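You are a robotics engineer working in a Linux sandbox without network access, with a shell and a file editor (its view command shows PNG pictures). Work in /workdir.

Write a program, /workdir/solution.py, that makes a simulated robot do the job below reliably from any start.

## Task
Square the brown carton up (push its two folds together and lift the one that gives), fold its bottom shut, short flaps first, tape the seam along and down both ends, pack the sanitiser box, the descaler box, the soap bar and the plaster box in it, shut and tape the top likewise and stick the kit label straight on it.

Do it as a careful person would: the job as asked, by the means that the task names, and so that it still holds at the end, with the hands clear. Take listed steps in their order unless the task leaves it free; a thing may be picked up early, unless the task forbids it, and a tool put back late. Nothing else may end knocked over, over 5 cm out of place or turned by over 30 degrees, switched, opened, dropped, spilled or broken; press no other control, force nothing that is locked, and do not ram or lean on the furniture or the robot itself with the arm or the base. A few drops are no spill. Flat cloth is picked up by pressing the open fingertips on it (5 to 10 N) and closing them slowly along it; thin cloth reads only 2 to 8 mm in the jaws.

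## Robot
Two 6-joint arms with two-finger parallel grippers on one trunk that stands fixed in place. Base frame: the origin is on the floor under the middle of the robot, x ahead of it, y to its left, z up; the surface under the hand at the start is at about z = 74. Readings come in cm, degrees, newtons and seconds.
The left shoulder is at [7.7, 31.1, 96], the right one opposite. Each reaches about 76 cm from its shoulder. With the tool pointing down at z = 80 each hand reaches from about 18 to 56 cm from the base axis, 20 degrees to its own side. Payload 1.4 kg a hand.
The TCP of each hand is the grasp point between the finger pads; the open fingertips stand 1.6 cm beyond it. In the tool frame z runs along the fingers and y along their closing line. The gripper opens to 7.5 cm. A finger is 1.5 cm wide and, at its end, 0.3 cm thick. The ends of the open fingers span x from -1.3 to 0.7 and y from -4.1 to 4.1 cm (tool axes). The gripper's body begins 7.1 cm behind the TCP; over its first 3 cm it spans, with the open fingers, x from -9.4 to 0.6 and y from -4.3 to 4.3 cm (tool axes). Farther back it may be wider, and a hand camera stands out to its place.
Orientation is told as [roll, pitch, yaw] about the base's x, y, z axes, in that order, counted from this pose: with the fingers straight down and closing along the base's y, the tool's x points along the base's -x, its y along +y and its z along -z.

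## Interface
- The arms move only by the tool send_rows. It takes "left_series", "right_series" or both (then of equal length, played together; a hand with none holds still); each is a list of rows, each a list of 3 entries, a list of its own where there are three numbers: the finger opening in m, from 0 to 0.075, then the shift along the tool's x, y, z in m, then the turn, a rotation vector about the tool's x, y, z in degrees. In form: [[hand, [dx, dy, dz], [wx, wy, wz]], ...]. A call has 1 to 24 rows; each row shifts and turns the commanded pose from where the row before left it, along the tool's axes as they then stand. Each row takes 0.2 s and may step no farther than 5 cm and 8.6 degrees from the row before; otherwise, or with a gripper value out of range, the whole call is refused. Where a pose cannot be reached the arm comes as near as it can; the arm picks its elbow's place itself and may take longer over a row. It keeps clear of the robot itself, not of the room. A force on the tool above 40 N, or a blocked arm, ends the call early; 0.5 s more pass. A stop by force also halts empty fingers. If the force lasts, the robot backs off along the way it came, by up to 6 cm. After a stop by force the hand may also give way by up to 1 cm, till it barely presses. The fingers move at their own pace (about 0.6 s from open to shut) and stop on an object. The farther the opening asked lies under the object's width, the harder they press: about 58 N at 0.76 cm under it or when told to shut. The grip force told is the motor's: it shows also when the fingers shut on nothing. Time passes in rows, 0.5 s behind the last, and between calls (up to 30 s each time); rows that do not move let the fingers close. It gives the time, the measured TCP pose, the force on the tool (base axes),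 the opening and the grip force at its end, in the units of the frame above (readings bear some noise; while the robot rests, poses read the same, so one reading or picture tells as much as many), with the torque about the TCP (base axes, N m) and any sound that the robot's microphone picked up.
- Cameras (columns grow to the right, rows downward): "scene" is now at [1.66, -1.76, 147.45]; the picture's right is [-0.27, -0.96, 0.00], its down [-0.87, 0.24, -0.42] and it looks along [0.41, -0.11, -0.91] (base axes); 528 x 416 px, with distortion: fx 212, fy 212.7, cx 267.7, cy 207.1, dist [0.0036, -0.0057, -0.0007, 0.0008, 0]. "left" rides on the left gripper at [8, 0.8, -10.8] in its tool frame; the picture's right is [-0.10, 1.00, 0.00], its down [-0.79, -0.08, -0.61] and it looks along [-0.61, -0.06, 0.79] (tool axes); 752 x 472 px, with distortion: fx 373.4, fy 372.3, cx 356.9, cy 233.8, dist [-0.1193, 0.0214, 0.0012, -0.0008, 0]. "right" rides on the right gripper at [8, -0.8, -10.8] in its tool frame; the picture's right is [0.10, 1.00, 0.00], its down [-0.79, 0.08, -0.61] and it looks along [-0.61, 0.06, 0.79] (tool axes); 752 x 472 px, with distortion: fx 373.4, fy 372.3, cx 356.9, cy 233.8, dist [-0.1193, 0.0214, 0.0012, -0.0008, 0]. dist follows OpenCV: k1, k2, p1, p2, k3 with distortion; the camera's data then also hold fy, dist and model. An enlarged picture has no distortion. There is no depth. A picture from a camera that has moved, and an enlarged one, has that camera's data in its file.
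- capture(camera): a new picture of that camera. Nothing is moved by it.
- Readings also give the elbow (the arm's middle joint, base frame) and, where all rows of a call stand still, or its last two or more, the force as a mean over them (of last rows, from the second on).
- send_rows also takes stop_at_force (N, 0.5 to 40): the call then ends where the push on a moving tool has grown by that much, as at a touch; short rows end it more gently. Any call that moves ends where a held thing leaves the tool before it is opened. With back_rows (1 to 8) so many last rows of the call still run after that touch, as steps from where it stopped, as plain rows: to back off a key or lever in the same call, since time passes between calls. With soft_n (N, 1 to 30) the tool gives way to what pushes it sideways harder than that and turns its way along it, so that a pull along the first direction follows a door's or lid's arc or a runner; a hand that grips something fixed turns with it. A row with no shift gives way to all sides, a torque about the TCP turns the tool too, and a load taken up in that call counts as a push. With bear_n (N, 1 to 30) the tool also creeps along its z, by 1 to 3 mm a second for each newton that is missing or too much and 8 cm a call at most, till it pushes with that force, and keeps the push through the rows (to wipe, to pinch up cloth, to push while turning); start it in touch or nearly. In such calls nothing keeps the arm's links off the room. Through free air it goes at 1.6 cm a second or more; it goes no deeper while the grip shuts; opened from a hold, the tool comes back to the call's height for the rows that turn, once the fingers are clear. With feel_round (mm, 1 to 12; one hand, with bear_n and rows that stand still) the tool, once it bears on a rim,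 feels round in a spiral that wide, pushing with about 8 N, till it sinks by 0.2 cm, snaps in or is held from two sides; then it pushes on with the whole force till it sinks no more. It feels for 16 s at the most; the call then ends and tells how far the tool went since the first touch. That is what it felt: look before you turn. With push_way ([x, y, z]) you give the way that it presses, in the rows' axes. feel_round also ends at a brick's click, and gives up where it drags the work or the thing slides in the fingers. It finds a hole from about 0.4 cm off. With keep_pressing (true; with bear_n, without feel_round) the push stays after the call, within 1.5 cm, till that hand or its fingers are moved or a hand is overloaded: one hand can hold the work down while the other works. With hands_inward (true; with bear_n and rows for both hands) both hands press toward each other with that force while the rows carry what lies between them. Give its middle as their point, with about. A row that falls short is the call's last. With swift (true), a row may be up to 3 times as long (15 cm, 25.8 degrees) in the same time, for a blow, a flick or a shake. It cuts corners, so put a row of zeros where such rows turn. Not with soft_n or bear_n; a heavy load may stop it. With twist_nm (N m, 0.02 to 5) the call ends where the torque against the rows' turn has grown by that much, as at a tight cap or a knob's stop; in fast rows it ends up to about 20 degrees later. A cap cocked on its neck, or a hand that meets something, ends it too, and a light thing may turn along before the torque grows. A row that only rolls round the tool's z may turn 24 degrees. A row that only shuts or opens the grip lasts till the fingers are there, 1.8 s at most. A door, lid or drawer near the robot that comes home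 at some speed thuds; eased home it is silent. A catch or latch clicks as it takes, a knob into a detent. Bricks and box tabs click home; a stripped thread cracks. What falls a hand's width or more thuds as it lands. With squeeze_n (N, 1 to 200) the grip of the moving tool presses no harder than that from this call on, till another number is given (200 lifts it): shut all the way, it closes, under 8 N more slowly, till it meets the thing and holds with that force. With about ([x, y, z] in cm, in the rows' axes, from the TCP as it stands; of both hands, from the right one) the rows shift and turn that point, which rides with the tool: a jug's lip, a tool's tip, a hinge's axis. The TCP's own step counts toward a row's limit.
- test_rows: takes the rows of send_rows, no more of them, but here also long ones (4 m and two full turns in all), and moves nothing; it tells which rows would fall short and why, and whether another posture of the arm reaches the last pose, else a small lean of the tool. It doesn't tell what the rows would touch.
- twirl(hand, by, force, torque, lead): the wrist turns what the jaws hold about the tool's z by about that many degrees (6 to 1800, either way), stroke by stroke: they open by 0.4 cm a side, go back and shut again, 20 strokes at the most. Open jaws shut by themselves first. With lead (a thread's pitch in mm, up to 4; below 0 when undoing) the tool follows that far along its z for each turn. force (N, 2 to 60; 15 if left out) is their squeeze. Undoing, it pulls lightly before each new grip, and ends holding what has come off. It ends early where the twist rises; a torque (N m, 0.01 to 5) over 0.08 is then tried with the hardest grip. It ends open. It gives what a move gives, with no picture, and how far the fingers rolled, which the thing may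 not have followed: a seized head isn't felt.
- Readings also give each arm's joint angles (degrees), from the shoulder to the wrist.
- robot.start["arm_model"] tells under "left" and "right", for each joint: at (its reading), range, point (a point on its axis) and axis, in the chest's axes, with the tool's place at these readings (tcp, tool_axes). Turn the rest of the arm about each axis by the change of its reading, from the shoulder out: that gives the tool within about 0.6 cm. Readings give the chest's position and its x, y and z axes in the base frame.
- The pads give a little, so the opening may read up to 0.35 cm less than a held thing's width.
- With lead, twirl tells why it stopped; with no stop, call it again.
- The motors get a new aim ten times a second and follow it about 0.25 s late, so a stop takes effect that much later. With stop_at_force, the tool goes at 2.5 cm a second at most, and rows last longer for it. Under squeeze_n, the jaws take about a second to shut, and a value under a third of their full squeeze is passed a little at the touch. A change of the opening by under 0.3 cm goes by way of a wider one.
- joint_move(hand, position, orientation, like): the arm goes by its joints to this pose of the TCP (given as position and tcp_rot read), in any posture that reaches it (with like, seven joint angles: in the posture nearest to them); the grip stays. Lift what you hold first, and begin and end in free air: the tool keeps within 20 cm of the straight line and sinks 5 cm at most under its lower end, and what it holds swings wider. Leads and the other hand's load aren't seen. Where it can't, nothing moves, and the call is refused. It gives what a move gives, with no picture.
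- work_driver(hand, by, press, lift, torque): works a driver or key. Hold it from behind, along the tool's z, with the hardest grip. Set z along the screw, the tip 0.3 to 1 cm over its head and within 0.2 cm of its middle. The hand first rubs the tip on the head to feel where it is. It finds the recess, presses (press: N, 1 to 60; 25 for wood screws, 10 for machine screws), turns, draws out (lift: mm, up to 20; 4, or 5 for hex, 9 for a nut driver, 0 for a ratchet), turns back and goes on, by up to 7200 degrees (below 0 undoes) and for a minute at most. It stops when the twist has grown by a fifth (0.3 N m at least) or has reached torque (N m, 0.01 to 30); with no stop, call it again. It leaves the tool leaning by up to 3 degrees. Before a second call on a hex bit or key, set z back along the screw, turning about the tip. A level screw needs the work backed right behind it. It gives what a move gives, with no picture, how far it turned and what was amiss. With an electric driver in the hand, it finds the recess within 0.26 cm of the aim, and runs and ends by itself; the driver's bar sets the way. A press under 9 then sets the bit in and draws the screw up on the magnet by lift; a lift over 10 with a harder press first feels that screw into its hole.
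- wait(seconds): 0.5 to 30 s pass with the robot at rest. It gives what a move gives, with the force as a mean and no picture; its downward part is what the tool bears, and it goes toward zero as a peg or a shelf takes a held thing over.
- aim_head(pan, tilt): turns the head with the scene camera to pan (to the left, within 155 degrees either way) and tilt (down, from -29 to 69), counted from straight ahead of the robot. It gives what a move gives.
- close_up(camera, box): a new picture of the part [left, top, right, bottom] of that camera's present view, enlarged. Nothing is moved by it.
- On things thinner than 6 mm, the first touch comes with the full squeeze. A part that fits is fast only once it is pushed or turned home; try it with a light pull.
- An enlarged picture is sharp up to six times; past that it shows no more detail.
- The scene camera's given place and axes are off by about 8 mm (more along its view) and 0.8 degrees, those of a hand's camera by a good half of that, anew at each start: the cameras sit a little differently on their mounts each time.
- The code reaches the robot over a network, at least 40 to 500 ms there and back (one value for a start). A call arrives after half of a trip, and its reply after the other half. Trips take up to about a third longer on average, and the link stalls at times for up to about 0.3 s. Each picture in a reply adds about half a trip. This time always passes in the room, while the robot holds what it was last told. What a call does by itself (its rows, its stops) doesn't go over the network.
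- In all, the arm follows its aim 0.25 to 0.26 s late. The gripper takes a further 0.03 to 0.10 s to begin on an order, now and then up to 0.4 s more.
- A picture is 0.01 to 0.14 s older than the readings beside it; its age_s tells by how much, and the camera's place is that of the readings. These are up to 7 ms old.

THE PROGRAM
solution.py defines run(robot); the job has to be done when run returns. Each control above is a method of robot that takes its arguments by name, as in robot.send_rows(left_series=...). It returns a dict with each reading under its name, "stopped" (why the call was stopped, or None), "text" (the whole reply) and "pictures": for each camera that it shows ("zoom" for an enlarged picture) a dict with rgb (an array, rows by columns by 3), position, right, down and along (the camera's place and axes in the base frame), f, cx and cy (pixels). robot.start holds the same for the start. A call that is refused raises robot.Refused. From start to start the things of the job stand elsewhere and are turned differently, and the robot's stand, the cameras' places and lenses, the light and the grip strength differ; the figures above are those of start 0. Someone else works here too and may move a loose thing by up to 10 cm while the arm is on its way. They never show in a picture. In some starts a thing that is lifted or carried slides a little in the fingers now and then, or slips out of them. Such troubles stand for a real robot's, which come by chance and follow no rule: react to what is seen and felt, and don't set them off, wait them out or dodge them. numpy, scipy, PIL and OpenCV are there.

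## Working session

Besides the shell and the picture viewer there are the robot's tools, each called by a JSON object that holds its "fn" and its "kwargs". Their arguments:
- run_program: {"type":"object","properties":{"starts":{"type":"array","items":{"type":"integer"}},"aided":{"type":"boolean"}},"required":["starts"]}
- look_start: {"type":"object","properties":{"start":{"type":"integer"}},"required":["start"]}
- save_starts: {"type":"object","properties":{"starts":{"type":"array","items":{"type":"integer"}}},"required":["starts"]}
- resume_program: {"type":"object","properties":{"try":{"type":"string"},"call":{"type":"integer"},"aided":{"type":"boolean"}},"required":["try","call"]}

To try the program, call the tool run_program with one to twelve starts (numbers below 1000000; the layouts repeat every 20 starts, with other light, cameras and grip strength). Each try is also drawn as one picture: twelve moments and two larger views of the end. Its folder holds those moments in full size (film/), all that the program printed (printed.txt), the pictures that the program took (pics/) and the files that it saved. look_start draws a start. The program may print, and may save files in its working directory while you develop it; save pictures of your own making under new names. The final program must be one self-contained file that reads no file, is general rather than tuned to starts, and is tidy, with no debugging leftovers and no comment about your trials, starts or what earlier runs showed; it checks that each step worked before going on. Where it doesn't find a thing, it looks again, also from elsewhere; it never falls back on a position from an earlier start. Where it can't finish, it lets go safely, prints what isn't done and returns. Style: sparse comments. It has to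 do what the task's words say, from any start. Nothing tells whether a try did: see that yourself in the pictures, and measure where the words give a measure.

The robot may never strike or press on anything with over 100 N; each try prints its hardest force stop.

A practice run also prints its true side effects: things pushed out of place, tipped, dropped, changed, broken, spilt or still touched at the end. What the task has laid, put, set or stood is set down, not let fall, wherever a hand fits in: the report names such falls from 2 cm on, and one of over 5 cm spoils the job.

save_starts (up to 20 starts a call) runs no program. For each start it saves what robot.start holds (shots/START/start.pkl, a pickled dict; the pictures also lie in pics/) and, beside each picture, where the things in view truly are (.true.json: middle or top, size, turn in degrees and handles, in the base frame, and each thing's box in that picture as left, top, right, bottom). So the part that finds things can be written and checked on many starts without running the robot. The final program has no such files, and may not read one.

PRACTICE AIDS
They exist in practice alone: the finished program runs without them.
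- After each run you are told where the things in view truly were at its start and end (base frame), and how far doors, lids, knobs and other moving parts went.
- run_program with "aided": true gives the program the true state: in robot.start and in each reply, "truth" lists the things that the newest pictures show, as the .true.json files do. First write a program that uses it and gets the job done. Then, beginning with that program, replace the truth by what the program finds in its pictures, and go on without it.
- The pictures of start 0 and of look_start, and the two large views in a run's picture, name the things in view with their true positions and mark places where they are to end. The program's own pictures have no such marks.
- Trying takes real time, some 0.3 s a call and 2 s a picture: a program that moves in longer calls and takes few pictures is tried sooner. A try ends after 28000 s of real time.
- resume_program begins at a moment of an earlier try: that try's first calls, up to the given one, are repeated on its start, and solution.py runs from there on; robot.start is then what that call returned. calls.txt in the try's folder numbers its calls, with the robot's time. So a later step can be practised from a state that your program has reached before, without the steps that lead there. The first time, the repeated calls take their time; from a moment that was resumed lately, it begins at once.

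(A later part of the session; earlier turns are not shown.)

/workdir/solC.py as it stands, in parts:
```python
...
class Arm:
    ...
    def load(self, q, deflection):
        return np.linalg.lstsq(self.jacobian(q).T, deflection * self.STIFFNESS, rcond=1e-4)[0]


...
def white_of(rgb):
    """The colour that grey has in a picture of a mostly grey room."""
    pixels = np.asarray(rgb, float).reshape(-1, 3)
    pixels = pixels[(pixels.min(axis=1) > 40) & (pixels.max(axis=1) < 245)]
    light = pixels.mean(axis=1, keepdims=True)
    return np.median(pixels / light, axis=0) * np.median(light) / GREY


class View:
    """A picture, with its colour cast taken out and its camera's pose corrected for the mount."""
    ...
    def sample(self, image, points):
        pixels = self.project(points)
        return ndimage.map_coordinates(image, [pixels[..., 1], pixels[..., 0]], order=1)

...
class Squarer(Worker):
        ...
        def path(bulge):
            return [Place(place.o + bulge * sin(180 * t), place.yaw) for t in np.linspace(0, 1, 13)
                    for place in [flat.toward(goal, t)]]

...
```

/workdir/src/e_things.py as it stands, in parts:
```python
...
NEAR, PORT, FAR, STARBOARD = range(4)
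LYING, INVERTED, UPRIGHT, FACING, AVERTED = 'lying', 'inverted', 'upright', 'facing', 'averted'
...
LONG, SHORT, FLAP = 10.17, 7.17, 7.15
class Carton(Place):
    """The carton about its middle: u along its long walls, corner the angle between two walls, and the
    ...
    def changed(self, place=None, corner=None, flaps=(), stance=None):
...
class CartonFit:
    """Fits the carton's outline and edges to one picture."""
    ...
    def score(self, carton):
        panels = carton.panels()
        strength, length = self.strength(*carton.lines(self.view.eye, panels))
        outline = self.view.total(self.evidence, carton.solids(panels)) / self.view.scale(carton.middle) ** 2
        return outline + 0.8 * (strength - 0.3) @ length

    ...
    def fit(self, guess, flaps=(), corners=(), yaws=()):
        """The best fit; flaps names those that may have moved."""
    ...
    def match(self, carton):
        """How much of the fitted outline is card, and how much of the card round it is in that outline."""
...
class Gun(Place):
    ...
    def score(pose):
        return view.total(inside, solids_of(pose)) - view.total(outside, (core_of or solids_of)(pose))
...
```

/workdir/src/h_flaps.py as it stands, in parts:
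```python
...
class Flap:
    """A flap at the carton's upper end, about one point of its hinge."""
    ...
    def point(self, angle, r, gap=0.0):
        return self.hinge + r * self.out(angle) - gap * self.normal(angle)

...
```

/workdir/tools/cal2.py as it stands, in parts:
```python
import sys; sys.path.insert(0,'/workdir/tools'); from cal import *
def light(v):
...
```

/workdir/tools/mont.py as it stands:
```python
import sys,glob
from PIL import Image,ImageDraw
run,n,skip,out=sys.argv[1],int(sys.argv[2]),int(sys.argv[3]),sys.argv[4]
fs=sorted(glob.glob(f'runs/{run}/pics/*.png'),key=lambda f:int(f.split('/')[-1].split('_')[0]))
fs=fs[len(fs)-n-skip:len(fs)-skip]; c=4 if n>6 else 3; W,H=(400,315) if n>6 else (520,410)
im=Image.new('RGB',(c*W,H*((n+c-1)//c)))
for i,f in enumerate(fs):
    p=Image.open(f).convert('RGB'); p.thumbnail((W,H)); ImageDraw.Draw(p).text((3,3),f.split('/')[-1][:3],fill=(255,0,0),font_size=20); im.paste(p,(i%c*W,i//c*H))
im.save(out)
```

```bash
cd /workdir; cat tools/dry.py; sed -n '/^class CartonFit/,/def flap_angle/p' src/e_things.py | head -70; python - <<'E'
from PIL import Image,ImageDraw
import glob
fs=sorted(glob.glob('runs/120_start111/pics/*.png'))
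print([f[-12:-9] for f in fs[-32:]])
E
python tools/mont.py 120_start111 6 20 /tmp/d.png
```

```text
# dry.py starts... : runs the whole plan with ideal arms and true places; prints tight spots
import sys,pickle,os,json,glob,time,traceback,numpy as np
sys.path.insert(0,'/workdir/dev'); import dbg
S=dbg.load(); globals().update({k:v for k,v in S.__dict__.items() if not k.startswith('__')})
LAY=pickle.load(open('/workdir/dev/layouts.pkl','rb')); LAST=int(os.environ.get('LAST',99)); FIRST=int(os.environ.get('FIRST',0))
class Robot:
    Refused=RuntimeError
    def __init__(s,st): s.start=st
    def send_rows(s,left_series=None,right_series=None,**k):
        for g,d,w in (left_series or [])+(right_series or []): assert norm(d)<=.05 and norm(w)<=8.6 and 0<=g<=.075,(g,d,w)
        return dict(text='',stopped=None)
    def __getattr__(s,n): return lambda **k:dict(text='')
points=Grasp.points
S.find_paper=lambda v,g,*a:g; S.find_label=lambda v:None
class Dry(Labeller):
    def look(s,*a): pass
    def survey(s):
        T=s.T; s.move(**{n:h.swing(s.PARK[n]) for n,h in s.hands.items()})
        y=T['C']['yaw']; s.keep(Carton(LYING,(*(vec(*T['C']['centre'])+7.17*Rz(y)@X)[:2],y,3.5,0,0,0,0)))
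        g=T['red tape gun']; s.home=s.keep_gun(Gun((*g['handles'][0][:2],g['yaw']))); l=T['kit label']; s.label=Place(l['centre'],l['yaw']+90); s.see_label()
        s.board=[s.keep_good(Good(n,T[n]['centre'],T[n]['yaw'],BOARD)) for n in GOODS]
        L=LAY[s.k]; s.edge=Place(*L['edge']); s.things['wall']=[Place((60,s.gun.o[1]-27),-90).block((0,30),(-80,80),(0,120))]
        lf=Place(*L['leaflet']); ax=lf.R@Ry(22); s.things['leaflet']=[Block(lf.o+ax@vec(5,0,15),ax,vec(5,22.5,16))]
    def seek(s,what,find,half,last=None,views=()): return last
    def see_carton(s,*guesses,flaps=(),corners=(),by_tape=0):
        c=s.carton
        if s.stepname=='crack': c=c.changed(flaps={PORT:-25})
        return s.keep(c)
    def refit(s,c,flaps=()): return s.keep(c)
    def confirm(s,*a,**k): pass
    def grip_card(s,*n): s.move(hold=3,**{k:s.hands[k].goal._replace(grip=0) for k in n})
    def touch(s,n,way,force=6): s.move(**{n:raised(way,1.2)}); return True
    def confirm_carton(s): pass
    def sight_gun(s): return TAPING
    def seam_taped(s): s.attempt=3; return True
    def peek(s,n): pass
    def packed(s,n): return n not in s.things
    def take_good(s,n,good,*g): s.width=good.size[1]; super().take_good(n,good,*g)
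    def take_gun(s,*a): s.width=2.17; super().take_gun(*a)
    def travel(s,n,way,skip=(),**o):
        s.skip=skip; super().travel(n,way,skip,**o); s.skip=None
    def play(s,plans,**o):
        super().play(plans,**o); s.rows+=len(next(iter(plans.values())))
        N=len(next(iter(plans.values()))); by=[f.name for f in traceback.extract_stack() if '/src/' in f.filename and f.name not in('move','go','play','insist','set_grip','both','roll')][-1:]
        def cb(n,i):
            h=s.hands[n]; w,c=plans[n][i][:2] if n in plans else (h.goal,h.command); b=s.balls(n,h.arm.solve(*c)[0],w.grip); return b[:len(b)-len(s.loads[n])] if 0 else np.delete(b,np.s_[45:45+len(s.loads[n])],0)
        for i in {*range(0,N,2),N-1}:
            a,b=cb(LEFT,i),cb(RIGHT,i); g=(distance.cdist(a[:,:3],b[:,:3])-a[:,3:]-b[:,3]).min()
            for what,v in ('ARM',g),('BODY',gaps(np.vstack([a,b]),s.things['stand']).min()):
                key=(s.stepname,by[0] if by and by[0]!=s.stepname else '','',what)
                if v<(1 if what=='ARM' else 0): s.notes[key]=min(v,s.notes.get(key,99))
        for n,pl in plans.items():
            h=s.hands[n]; w=pl[-1][0]; h.p,h.R=w.p,w.R; h.q=h.arm.solve(w.p,w.R)[0]; h.opening=max(w.grip,s.width if w.grip==0 and (len(s.loads[n]) or any(f.name.startswith("take") for f in traceback.extract_stack(limit=5)) or h.opening>1 and sys._getframe(2).f_code.co_name.startswith(('take','go'))) else 0)
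            if any(f.name=='roll' for f in traceback.extract_stack(limit=6)) and s.carton.local(points(TAPING,h,GUN_ROLLER))[0]<-11.5: h.p=h.p-Z
            if n==RIGHT and any(f.name=='roll' for f in traceback.extract_stack(limit=6)) and s.carton.local(points(TAPING,h,GUN_ROLLER))[2]>s.carton.top+1 and w.force@s.carton.u<-1: h.p=h.p-2*s.carton.u
            qs,rooms=zip(*[h.arm.solve(e[0].p,e[0].R) for e in pl]); by=[f.name for f in traceback.extract_stack() if '/src/' in f.filename and f.name not in('move','go','play','insist','set_grip','both','roll')][-2:] or ['']
            def note(what,v): key=(s.stepname,'/'.join(b for b in by if b!=s.stepname),n[0],what); s.notes[key]=min(v,s.notes.get(key,99))
            if min(rooms)<1: note('room',min(rooms))
            keys=[k for k,b in s.things.items() for _ in b]+['arm']; g=s.clearance(n,qs,max(w.grip,h.opening))
            for k,v in zip(keys,g):
                trav=s.skip is not None and k not in s.skip
                if k not in('stand','arm') and v<((1 if k=='carton' else .5) if trav else -9 if k in('carton','table') or by[-1].startswith(('take','put','stick')) and k not in('wall','leaflet') else .3): note(k,v)
        return True
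def make(k):
    s=Dry(Robot(pickle.load(open(f'/workdir/shots/{k}/start.pkl','rb')))); s.T,s.k,s.notes,s.skip,s.width,s.rows,s.stepname=LAY[k]['T'],k,{},None,0,0,''; return s
def one(k):
    s=make(k); t0=time.time(); slides=[]; miss=0
    rel=[]; pg=s.put_good; s.put_good=lambda n,g,*a:(rel.append(f'{n[0]}{a[1]}:{g.o[0]:.0f},{g.o[1]:.0f}'),pg(n,g,*a))
    sl=s.slide; s.slide=lambda g:(slides.append((g.o[:2].round().tolist(),g.yaw)),sl(g))
    for i,step in enumerate([x for _,p in plan(s) for x in p][:LAST+1]):
        s.stepname=step[0].__name__; s.attempt=1
        if i==FIRST: s.notes={}
        try: step[0](*step[1:])
        except Trouble as t: print(k,'TROUBLE',i,s.stepname,t,[f.name for f in traceback.extract_tb(t.__traceback__)][1:-2]); break
    print(k,'spot',s.spot.o[:2],round(s.spot.yaw),'slides',len(slides),s.pinch and tuple(s.pinch),*rel,f'{time.time()-t0:.0f}s',*(['guessed',miss] if miss else []))
    if s.notes: print('    ','; '.join(f"{' '.join(filter(None,key))} {v:.1f}" for key,v in s.notes.items()))
if __name__=='__main__':
    for k in sys.argv[1:]: one(int(k))
def state(run,i):
    s=make(int(run.split('start')[1])%20)
    for key,(k,n,d) in pickle.load(open(f'/workdir/runs/{run}/states.pkl','rb')).items():
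        if k==i: s.__dict__.update(d); return s
class CartonFit:
    """Fits the carton's outline and edges to one picture."""

    STEPS = vec(0.7, 0.7, 3, 3, 8, 8, 8, 8)

    def __init__(self, view):
        self.view = view
        self.card, self.tape = view.tint(CARD), view.tint(TAPE)
        self.evidence = (2 * self.card + self.tape - 1) * view.clear
        self.strength = view.edges()

    def score(self, carton):
        panels = carton.panels()
        strength, length = self.strength(*carton.lines(self.view.eye, panels))
        outline = self.view.total(self.evidence, carton.solids(panels)) / self.view.scale(carton.middle) ** 2
        return outline + 0.8 * (strength - 0.3) @ length

    def polish(self, carton, free, rounds=2):
        def made(x):
            values = carton.values.copy()
            values[free] = x
            return Carton(carton.stance, values)
        return made(climb(lambda x: self.score(made(x)), carton.values[free], self.STEPS[free], rounds))

    def search(self, guess, yaws):
        """The guess at each of these yaws, laid over the largest patch of card."""
        z = guess.middle[2]
        return [Carton(guess.stance, self.view.centred(lambda pose: Carton(guess.stance, pose).solids(),
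                                                       np.r_[0, 0, yaw, guess.values[3:]], pixels, z))
                for _, pixels in self.view.blobs(self.card, z, 3.5)[:1] for yaw in yaws]

    def fit(self, guess, flaps=(), corners=(), yaws=()):
        """The best fit; flaps names those that may have moved."""
        guesses = [guess.changed(corner=corner) for corner in corners] or [guess]
        guesses += [found for one in guesses for found in self.search(one, yaws)]
        best = max((self.polish(one, [0, 1, 2], 1) for one in sorted(guesses, key=self.score)[-3:]), key=self.score)
        lying = best.stance == LYING
        for _ in range(2):
            for side in flaps:
                best = best.changed(flaps={side: self.flap_angle(best, side)})
            best = self.polish(best, [0, 1, 2] + [3] * int(best.corner > 10) + [4 + side for side in flaps if lying])
        return best

    def flap_angle(self, carton, side):
['778', '780', '792', '795', '828', '829', '830', '831', '834', '849', '850', '851', '852', '853', '855', '859', '863', '867', '871', '876', '877', '878', '879', '880', '882', '886', '891', '895', '899', '904', '906', '923']
```

View /tmp/d.png

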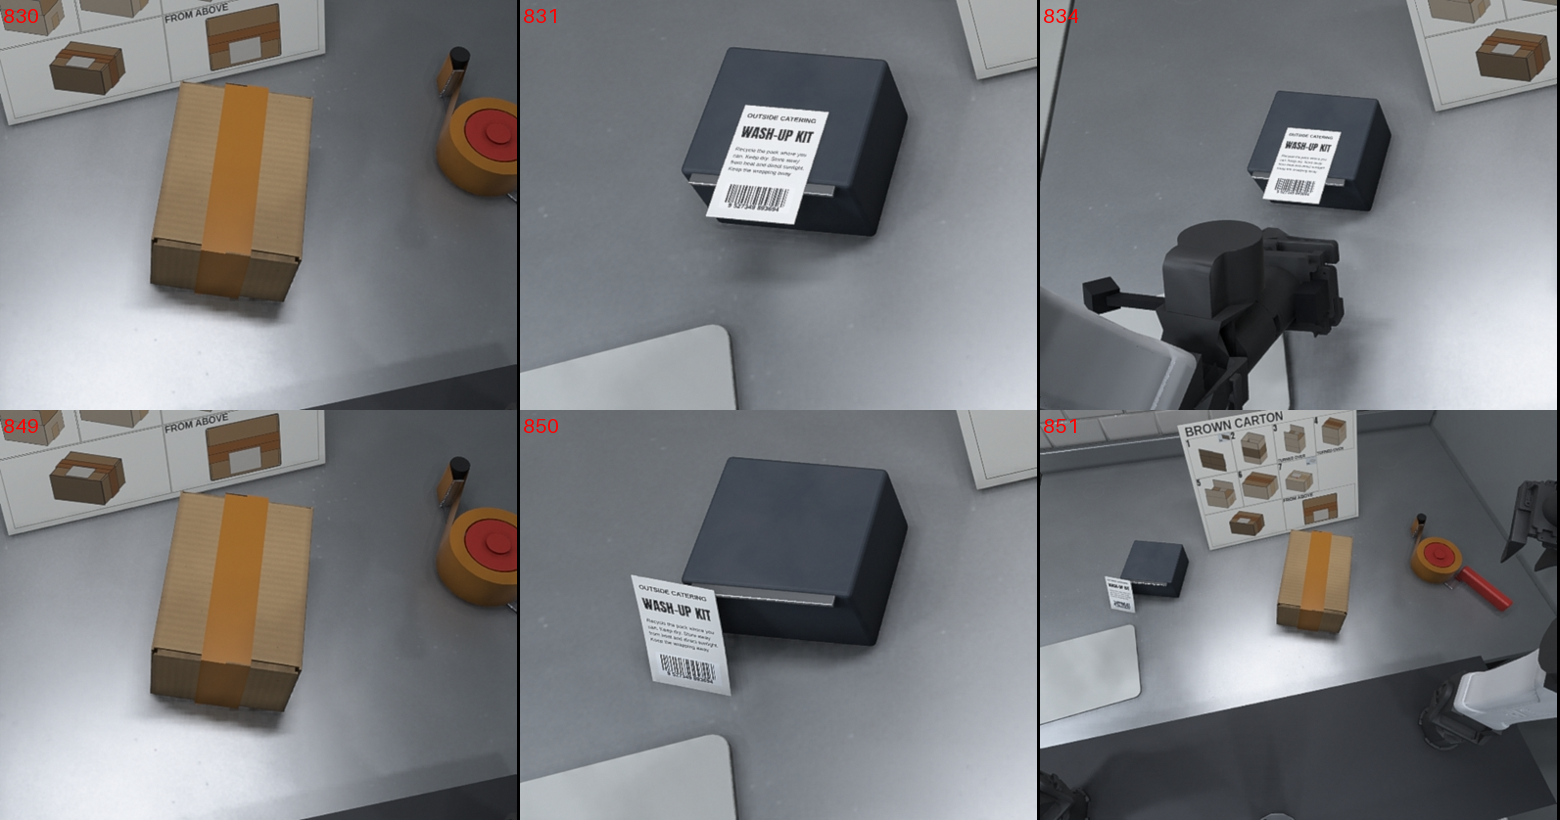

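```bash
cd /workdir; sed -n 768,792p runs/120_start111/calls.txt | tr '\n' ';'; echo; sed -n 690,737p runs/120_start112/calls.txt | cut -d' ' -f1,2,4| tr '\n' ';'; echo; sed -n '/^class Hand/,/def settle/p' src/b_motion.py; sed -n '/def choose/,$p' src/c_room.py; cat runs/120_start111/pics/834_zoom.json | head -c 600
```

```text
768 1741.0 s close_up;769 1746.9 s send_rows;770 1747.8 s send_rows;771 1748.1 s close_up;772 1749.5 s send_rows;773 1750.6 s send_rows;774 1752.6 s send_rows;775 1753.8 s send_rows;776 1754.9 s send_rows;777 1756.1 s send_rows;778 1757.1 s send_rows;779 1758.2 s send_rows;780 1760.0 s send_rows;781 1761.8 s send_rows;782 1762.7 s joint_move;783 1767.7 s send_rows;784 1768.6 s joint_move;785 1768.9 s close_up;786 1769.9 s close_up;787 1770.4 s close_up;788 1770.8 s close_up;789 1771.2 s close_up;790 1776.2 s send_rows;791 1776.5 s close_up;792 1781.1 s send_rows;
690 1587.7 close_up;691 1593.8 send_rows;692 1596.5 send_rows;693 1596.8 close_up;694 1598.1 send_rows;695 1599.3 send_rows;696 1602.5 send_rows;697 1604.9 send_rows;698 1606.2 send_rows;699 1607.6 send_rows;700 1611.4 send_rows;701 1614.1 send_rows;702 1616.3 send_rows;703 1617.7 send_rows;704 1618.9 send_rows;705 1621.6 send_rows;706 1623.4 send_rows;707 1626.6 send_rows;708 1632.1 send_rows;709 1638.0 send_rows;710 1642.5 send_rows;711 1644.3 send_rows;712 1645.8 send_rows;713 1647.4 send_rows;714 1648.5 send_rows;715 1649.5 send_rows;716 1650.7 send_rows;717 1651.7 send_rows;718 1652.8 send_rows;719 1653.8 send_rows;720 1655.6 send_rows;721 1657.8 send_rows;722 1659.0 send_rows;723 1660.0 send_rows;724 1661.1 send_rows;725 1666.8 send_rows;726 1672.5 send_rows;727 1678.2 send_rows;728 1682.8 send_rows;729 1685.1 send_rows;730 1686.3 send_rows;731 1687.7 send_rows;732 1690.2 send_rows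;733 1692.1 send_rows;734 1693.8 send_rows;735 1699.0 send_rows;736 1700.2 joint_move;737 1702.2 send_rows;
class Hand:
    """What one hand was last told: the pose it should have and the command that leads it there."""

    MOST_LEAD = 10.6

    def __init__(self, name, reading):
        self.name = name
        self.arm = self.motors = Arm(name)
        self.grip = float(np.clip(reading[name + '_opening'], 0, 7.5))
        self.most_lead = self.MOST_LEAD
        self.read(reading)
        self.rest()

    def read(self, reading):
        self.told = (vec(*reading[self.name + '_position']),
                     Rotation.from_euler('xyz', reading[self.name + '_tcp_rot'], degrees=True).as_matrix() @ DOWN)
        self.q = self.motors.solve(*self.told)[0] + self.arm.offsets
        self.p, self.R = self.arm.pose(self.q)
        self.force = vec(*reading[self.name + '_force'])
        self.opening = reading[self.name + '_opening']

    @property
    def fingertip(self):
        return self.p + 1.4 * self.R[:, 2]

    def rest(self):
        self.goal = Way(self.p, self.R, grip=self.grip)
        self.command = self.told
        self.lead = np.zeros(6)
        self.adrift = True

    def swing(self, *ways):
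        """Ways that lead through the given ones by even turns of the joints."""
        out, last = [], self.goal
        for way in ways:
            way = self.complete(way, last)
            a, b = (self.arm.solve(w.p, w.R)[0] for w in (last, way))
            count = 1 + int(abs(b - a).max() / 10)
            for k in range(1, count):
                p, R = self.arm.pose(a + (b - a) * k / count)
                out.append(between(last, way, k / count)._replace(p=p, R=R))
            out.append(way)
            last = way
        return out

    def complete(self, way, before):
        return Way(np.asarray(way.p, float), before.R if way.R is None else way.R, np.asarray(way.force, float),
                   np.asarray(way.torque, float), before.grip if way.grip is None else way.grip)

    def aim(self, way, q, lead=0.0):
        """The joints' aims that bring the hand to a way."""
        give = lead + self.arm.deflection(q, np.r_[way.force, way.torque])
        return q + give * min(1, self.most_lead / (norm(self.arm.pose(q + give)[0] - way.p) + 1e-6))

    def commands(self, ways):
        """Commanded poses for these ways, with the joints' give and friction allowed for."""
        arm, lead, out = self.arm, self.lead, []
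        last = arm.nearest(self.goal.p, self.goal.R)[0]
        for way in ways:
            q, miss = arm.nearest(way.p, way.R)
            if miss > (0.8 if way is ways[-1] else 2.5):
                raise Trouble(f'the {self.name} hand cannot reach {way.p.round()}')
            friction = arm.friction(q)
            lead = np.clip(lead + 3 * (q - last), np.minimum(lead, -friction), np.maximum(lead, friction))
            aim = np.clip(self.aim(way, q, lead) - arm.offsets, arm.LOW + 0.5, arm.HIGH - 0.5)
            aim[2] = max(aim[2], arm.BEND + 8)
            out.append((way, self.motors.pose(aim), lead))
            last = q
        return out


def between(a, b, t):
    return Way(a.p + t * (b.p - a.p), a.R @ rot(t * rotvec(a.R.T @ b.R)), a.force + t * (b.force - a.force),
               a.torque + t * (b.torque - a.torque), b.grip)


class Body:
    """The robot with both hands."""

    def __init__(self, robot):
        self.robot = robot
        self.hands = {name: Hand(name, robot.start) for name in HANDS}
        self.left, self.right = self.hands[LEFT], self.hands[RIGHT]
        self.reply = robot.start
        self.sounds = ''

    def call(self, control, **arguments):
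        try:
            self.reply = getattr(self.robot, control)(**arguments)
        except self.robot.Refused as refusal:
            raise Trouble(f'{control} was refused: {refusal}') from None
        self.sounds += ''.join(line for line in self.reply['text'].splitlines() if line.startswith('heard'))
        for hand in self.hands.values():
            if hand.name + '_position' in self.reply:
                hand.read(self.reply)
        return self.reply

    def move(self, step=3.0, hold=0, **tracks):
        """Leads the hands named through their ways, in step with each other."""
        options = {key: tracks.pop(key) for key in list(tracks) if key not in HANDS}
        tracks = {name: [ways] if isinstance(ways, Way) else list(ways) for name, ways in tracks.items()}
        dense = {name: [] for name in tracks}
        last = {name: self.hands[name].goal for name in tracks}
        for i in range(max(map(len, tracks.values()))):
            goal = {name: self.hands[name].complete(ways[min(i, len(ways) - 1)], last[name])
                    for name, ways in tracks.items()}
            count = 1 + int(max(max(norm(goal[n].p - last[n].p), norm(rotvec(last[n].R.T @ goal[n].R)) / 2,
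                                    norm(goal[n].force - last[n].force) / 2) for n in tracks) / step)
            for name in tracks:
                dense[name] += [between(last[name], goal[name], (k + 1) / count) for k in range(count)]
                self.hands[name].grip = goal[name].grip
            last = goal
        goals = {name: last.get(name, hand.goal) for name, hand in self.hands.items()}
        if self.play({name: self.hands[name].commands(ways + ways[-1:] * hold) for name, ways in dense.items()}, **options):
            return
        stop = self.reply['stopped']
        hand = self.left if LEFT in stop else self.right
        goal = goals[hand.name]
        if 'blocked' not in stop or norm(goal.force) < 7 or norm(goal.p - hand.p) > 2.5 or hand.most_lead < 5:
            raise Trouble(f'a move was stopped: {stop}')
        # A hand that presses too hard counts as blocked, and both hands go slack: press again, more lightly.
        hand.most_lead *= 0.86
        self.move(step=1.5, **goals)

    def play(self, plans, **options):
        """Sends the commands as rows, and tells whether all of them were played."""
        rows = {name: [] for name in plans}
        pose = {name: self.hands[name].command for name in plans}
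        for entries in zip(*plans.values()):
            steps = {name: (entry[1][0] - pose[name][0], rotvec(pose[name][1].T @ entry[1][1]))
                     for name, entry in zip(plans, entries)}
            parts = 1 + int(max(max(norm(shift) / 4.9, norm(turn) / 8.4) for shift, turn in steps.values()))
            for name, (way, _, lead) in zip(plans, entries):
                shift, turn = steps[name][0] / parts, steps[name][1] / parts
                for _ in range(parts):
                    p, R = pose[name]
                    pose[name] = (p + shift, R @ rot(turn))
                    rows[name].append(([way.grip / 100, (R.T @ shift / 100).tolist(), turn.tolist()],
                                       way, pose[name], lead))
        missed = 0.0
        while any(rows.values()):
            reply = self.call('send_rows', **{name + '_series': [entry[0] for entry in entries[:24]]
                                              for name, entries in rows.items()}, **options)
            # A row that falls short is the last one of its call.
            shorts = re.findall(r'(left|right) hand out of reach.*?row (\d+).*?short by ([\d.]+) cm and ([\d.]+)',
                                reply['text'])
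            played = min([24] + [int(row) for _, row, _, _ in shorts])
            for name, entries in rows.items():
                hand = self.hands[name]
                _, hand.goal, hand.command, hand.lead = entries[:played][-1]
                del entries[:played]
            for name, _, shift, turn in shorts:
                self.hands[name].adrift = True
                missed += max(float(shift), float(turn) / 4)
            if reply['stopped']:
                for hand in self.hands.values():
                    hand.rest()
                return False
            if missed > 3.5:
                for name, *_ in shorts:
                    self.hands[name].rest()
                raise Trouble('an arm does not get past the robot itself')
        return True

    def align(self, name):
        """A stop leaves the command only roughly known; a move by the joints, in free air, sets it anew."""
        hand = self.hands[name]
        if hand.adrift or norm(hand.p - hand.goal.p) > 2:
            p, R = hand.command
            angles = Rotation.from_matrix(R @ DOWN).as_euler('xyz', degrees=True)
            self.call('joint_move', hand=name, position=p.tolist(), orientation=angles.tolist(),
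                      like=np.insert(hand.motors.solve(p, R)[0], 2, 0).tolist())
            hand.adrift = False

    def touch(self, name, way, force=6):
        """Goes toward a way until the hand meets something, and tells whether it did."""
        try:
            self.move(step=0.3, stop_at_force=force, **{name: way})
        except Trouble:
            if not self.reply.get('stopped'):
                raise
        return bool(self.reply['stopped'])

    def settle(self, *names, within=0.2, tries=2):
    def choose(self, name, options, ways_of, skip=(), beside=None):
        return max(options, key=lambda option: self.ease(name, ways_of(option), skip, beside))

    def route(self, name, way, skip=()):
        """Ways from where the hand is to this one, round whatever is between."""
        hand = self.hands[name]
        arm, way = hand.arm, hand.complete(way, hand.goal)
        first, last = (arm.solve(w.p, w.R)[0] for w in (hand.goal, way))
        grip = max(way.grip, hand.opening)
        wanted = np.minimum(3.5, self.clearance(name, [first, last], grip, skip)) - 0.3

        def detours(q):
            p, R = arm.pose(q)
            lifts = [lifted for lifted, room in (arm.solve(p + by * Z, R) for by in (7, 15)) if room > 1]
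            return [[]] + [[via] for via in lifts + [np.clip(q + d, arm.LOW + 4, arm.HIGH - 4) for d in self.DETOURS]]
        paths = [[first, *a, *b, last] for a in detours(first) for b in detours(last)]
        best = (-np.inf, None)
        for path in sorted(paths, key=lambda path: abs(np.diff(path, axis=0))[:, :3].sum()):
            qs = [q for a, b in zip(path, path[1:]) for q in np.linspace(a, b, 2 + int(abs(b - a).max() / 3))]
            best = max(best, ((self.clearance(name, qs, grip, skip) - wanted).min(), path), key=lambda pair: pair[0])
            if best[0] >= 0:
                break
        return hand.swing(*[Way(*arm.pose(q), way.force, way.torque, way.grip) for q in best[1][1:-1]], way)

    def travel(self, name, way, skip=(), **options):
        self.move(**{name: self.route(name, way, skip)}, **options)
{"position": [2.42, -1.51, 148.04], "right": [-0.2096, -0.9778, 0.0], "down": [-0.8475, 0.1817, -0.4988], "along": [0.4877, -0.1045, -0.8667], "f": 744.7, "cx": 554.1, "cy": 192.2, "age_s": 0.099}
```

```bash
cd /workdir; cat > /tmp/t1.py <<'E'
import sys,json; sys.path.insert(0,'/workdir/tools'); sys.argv=sys.argv[:1]
from dry import *
from PIL import Image
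def pic(run,k):
    d=json.load(open(f'/workdir/runs/{run}/pics/{k}_zoom.json')); d['rgb']=np.array(Image.open(f'/workdir/runs/{run}/pics/{k}_zoom.png').convert('RGB')); return d
import glob
w=white_of(np.array(Image.open(sorted(glob.glob('/workdir/runs/120_start107/pics/*_scene.png'))[1]).convert('RGB')))
v=View(pic('120_start107',596),np.zeros(6),w); fit=CartonFit(v)
for near in (-72,-15):
    g=Carton(UPRIGHT,(44.7,-21.2,-33,90,0,0,0,0)).changed(flaps={NEAR:near}); c=fit.fit(g,[NEAR,PORT,FAR],(),[g.yaw]); print(c.values,fit.match(c))
    flap=Flap(c,NEAR); angles=np.arange(-100,45); along=np.outer(np.arange(-5.5,5.5,.09),flap.along); lines=np.array([flap.point(a,FLAP) for a in angles])[:,None]+along
    light,card=(v.sample(i,lines) for i in (v.light,fit.card)); r=np.median(abs(light[:,3:]-light[:,:-3]),axis=1)*card.mean(axis=1); print(angles[r.argmax()],r.max(), [(a,round(fit.score(c.changed(flaps={NEAR:a})))) for a in range(-90,100,15)])
E
python /tmp/t1.py; grep -n "def match" -A10 src/e_things.py; for k in 1 7 12; do LAST=1 python tools/dry.py $k; done
```

```text
[ 46.9 -20.9 -33.8  92.6 -26.    2.   11.    0. ] 0.8623514730356153
-27 0.45281732 [(-90, 323), (-75, 336), (-60, 324), (-45, 327), (-30, 334), (-15, 335), (0, 328), (15, 314), (30, 305), (45, 301), (60, 300), (75, 304), (90, 310)]
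[ 45.7 -20.3 -33.1  93.5 -17.    1.    1.    0. ] 0.893376868117049
-18 0.28722626 [(-90, 286), (-75, 304), (-60, 322), (-45, 320), (-30, 328), (-15, 356), (0, 350), (15, 337), (30, 325), (45, 323), (60, 323), (75, 325), (90, 332)]
164:    def match(self, carton):
165-        """How much of the fitted outline is card, and how much of the card round it is in that outline."""
166-        brown, solids = np.maximum(self.card, self.tape), carton.solids()
167-        inside = self.view.total(self.card * self.view.clear, solids)
168-        around = self.view.total(self.card * self.view.clear, [carton.middle + 1.25 * (s - carton.middle) for s in solids]
169-                                 + list(solids))
170-        return min(self.view.share(brown, solids), inside / max(1, around))
171-
172-
173-# ---------------------------------------------------------------- the other things
174-
1 spot [ 42. -27.] -31 slides 0 None 0s
7 spot [ 43. -25.] -30 slides 0 None 0s
12 spot [ 39. -25.] -30 slides 0 None 0s
```

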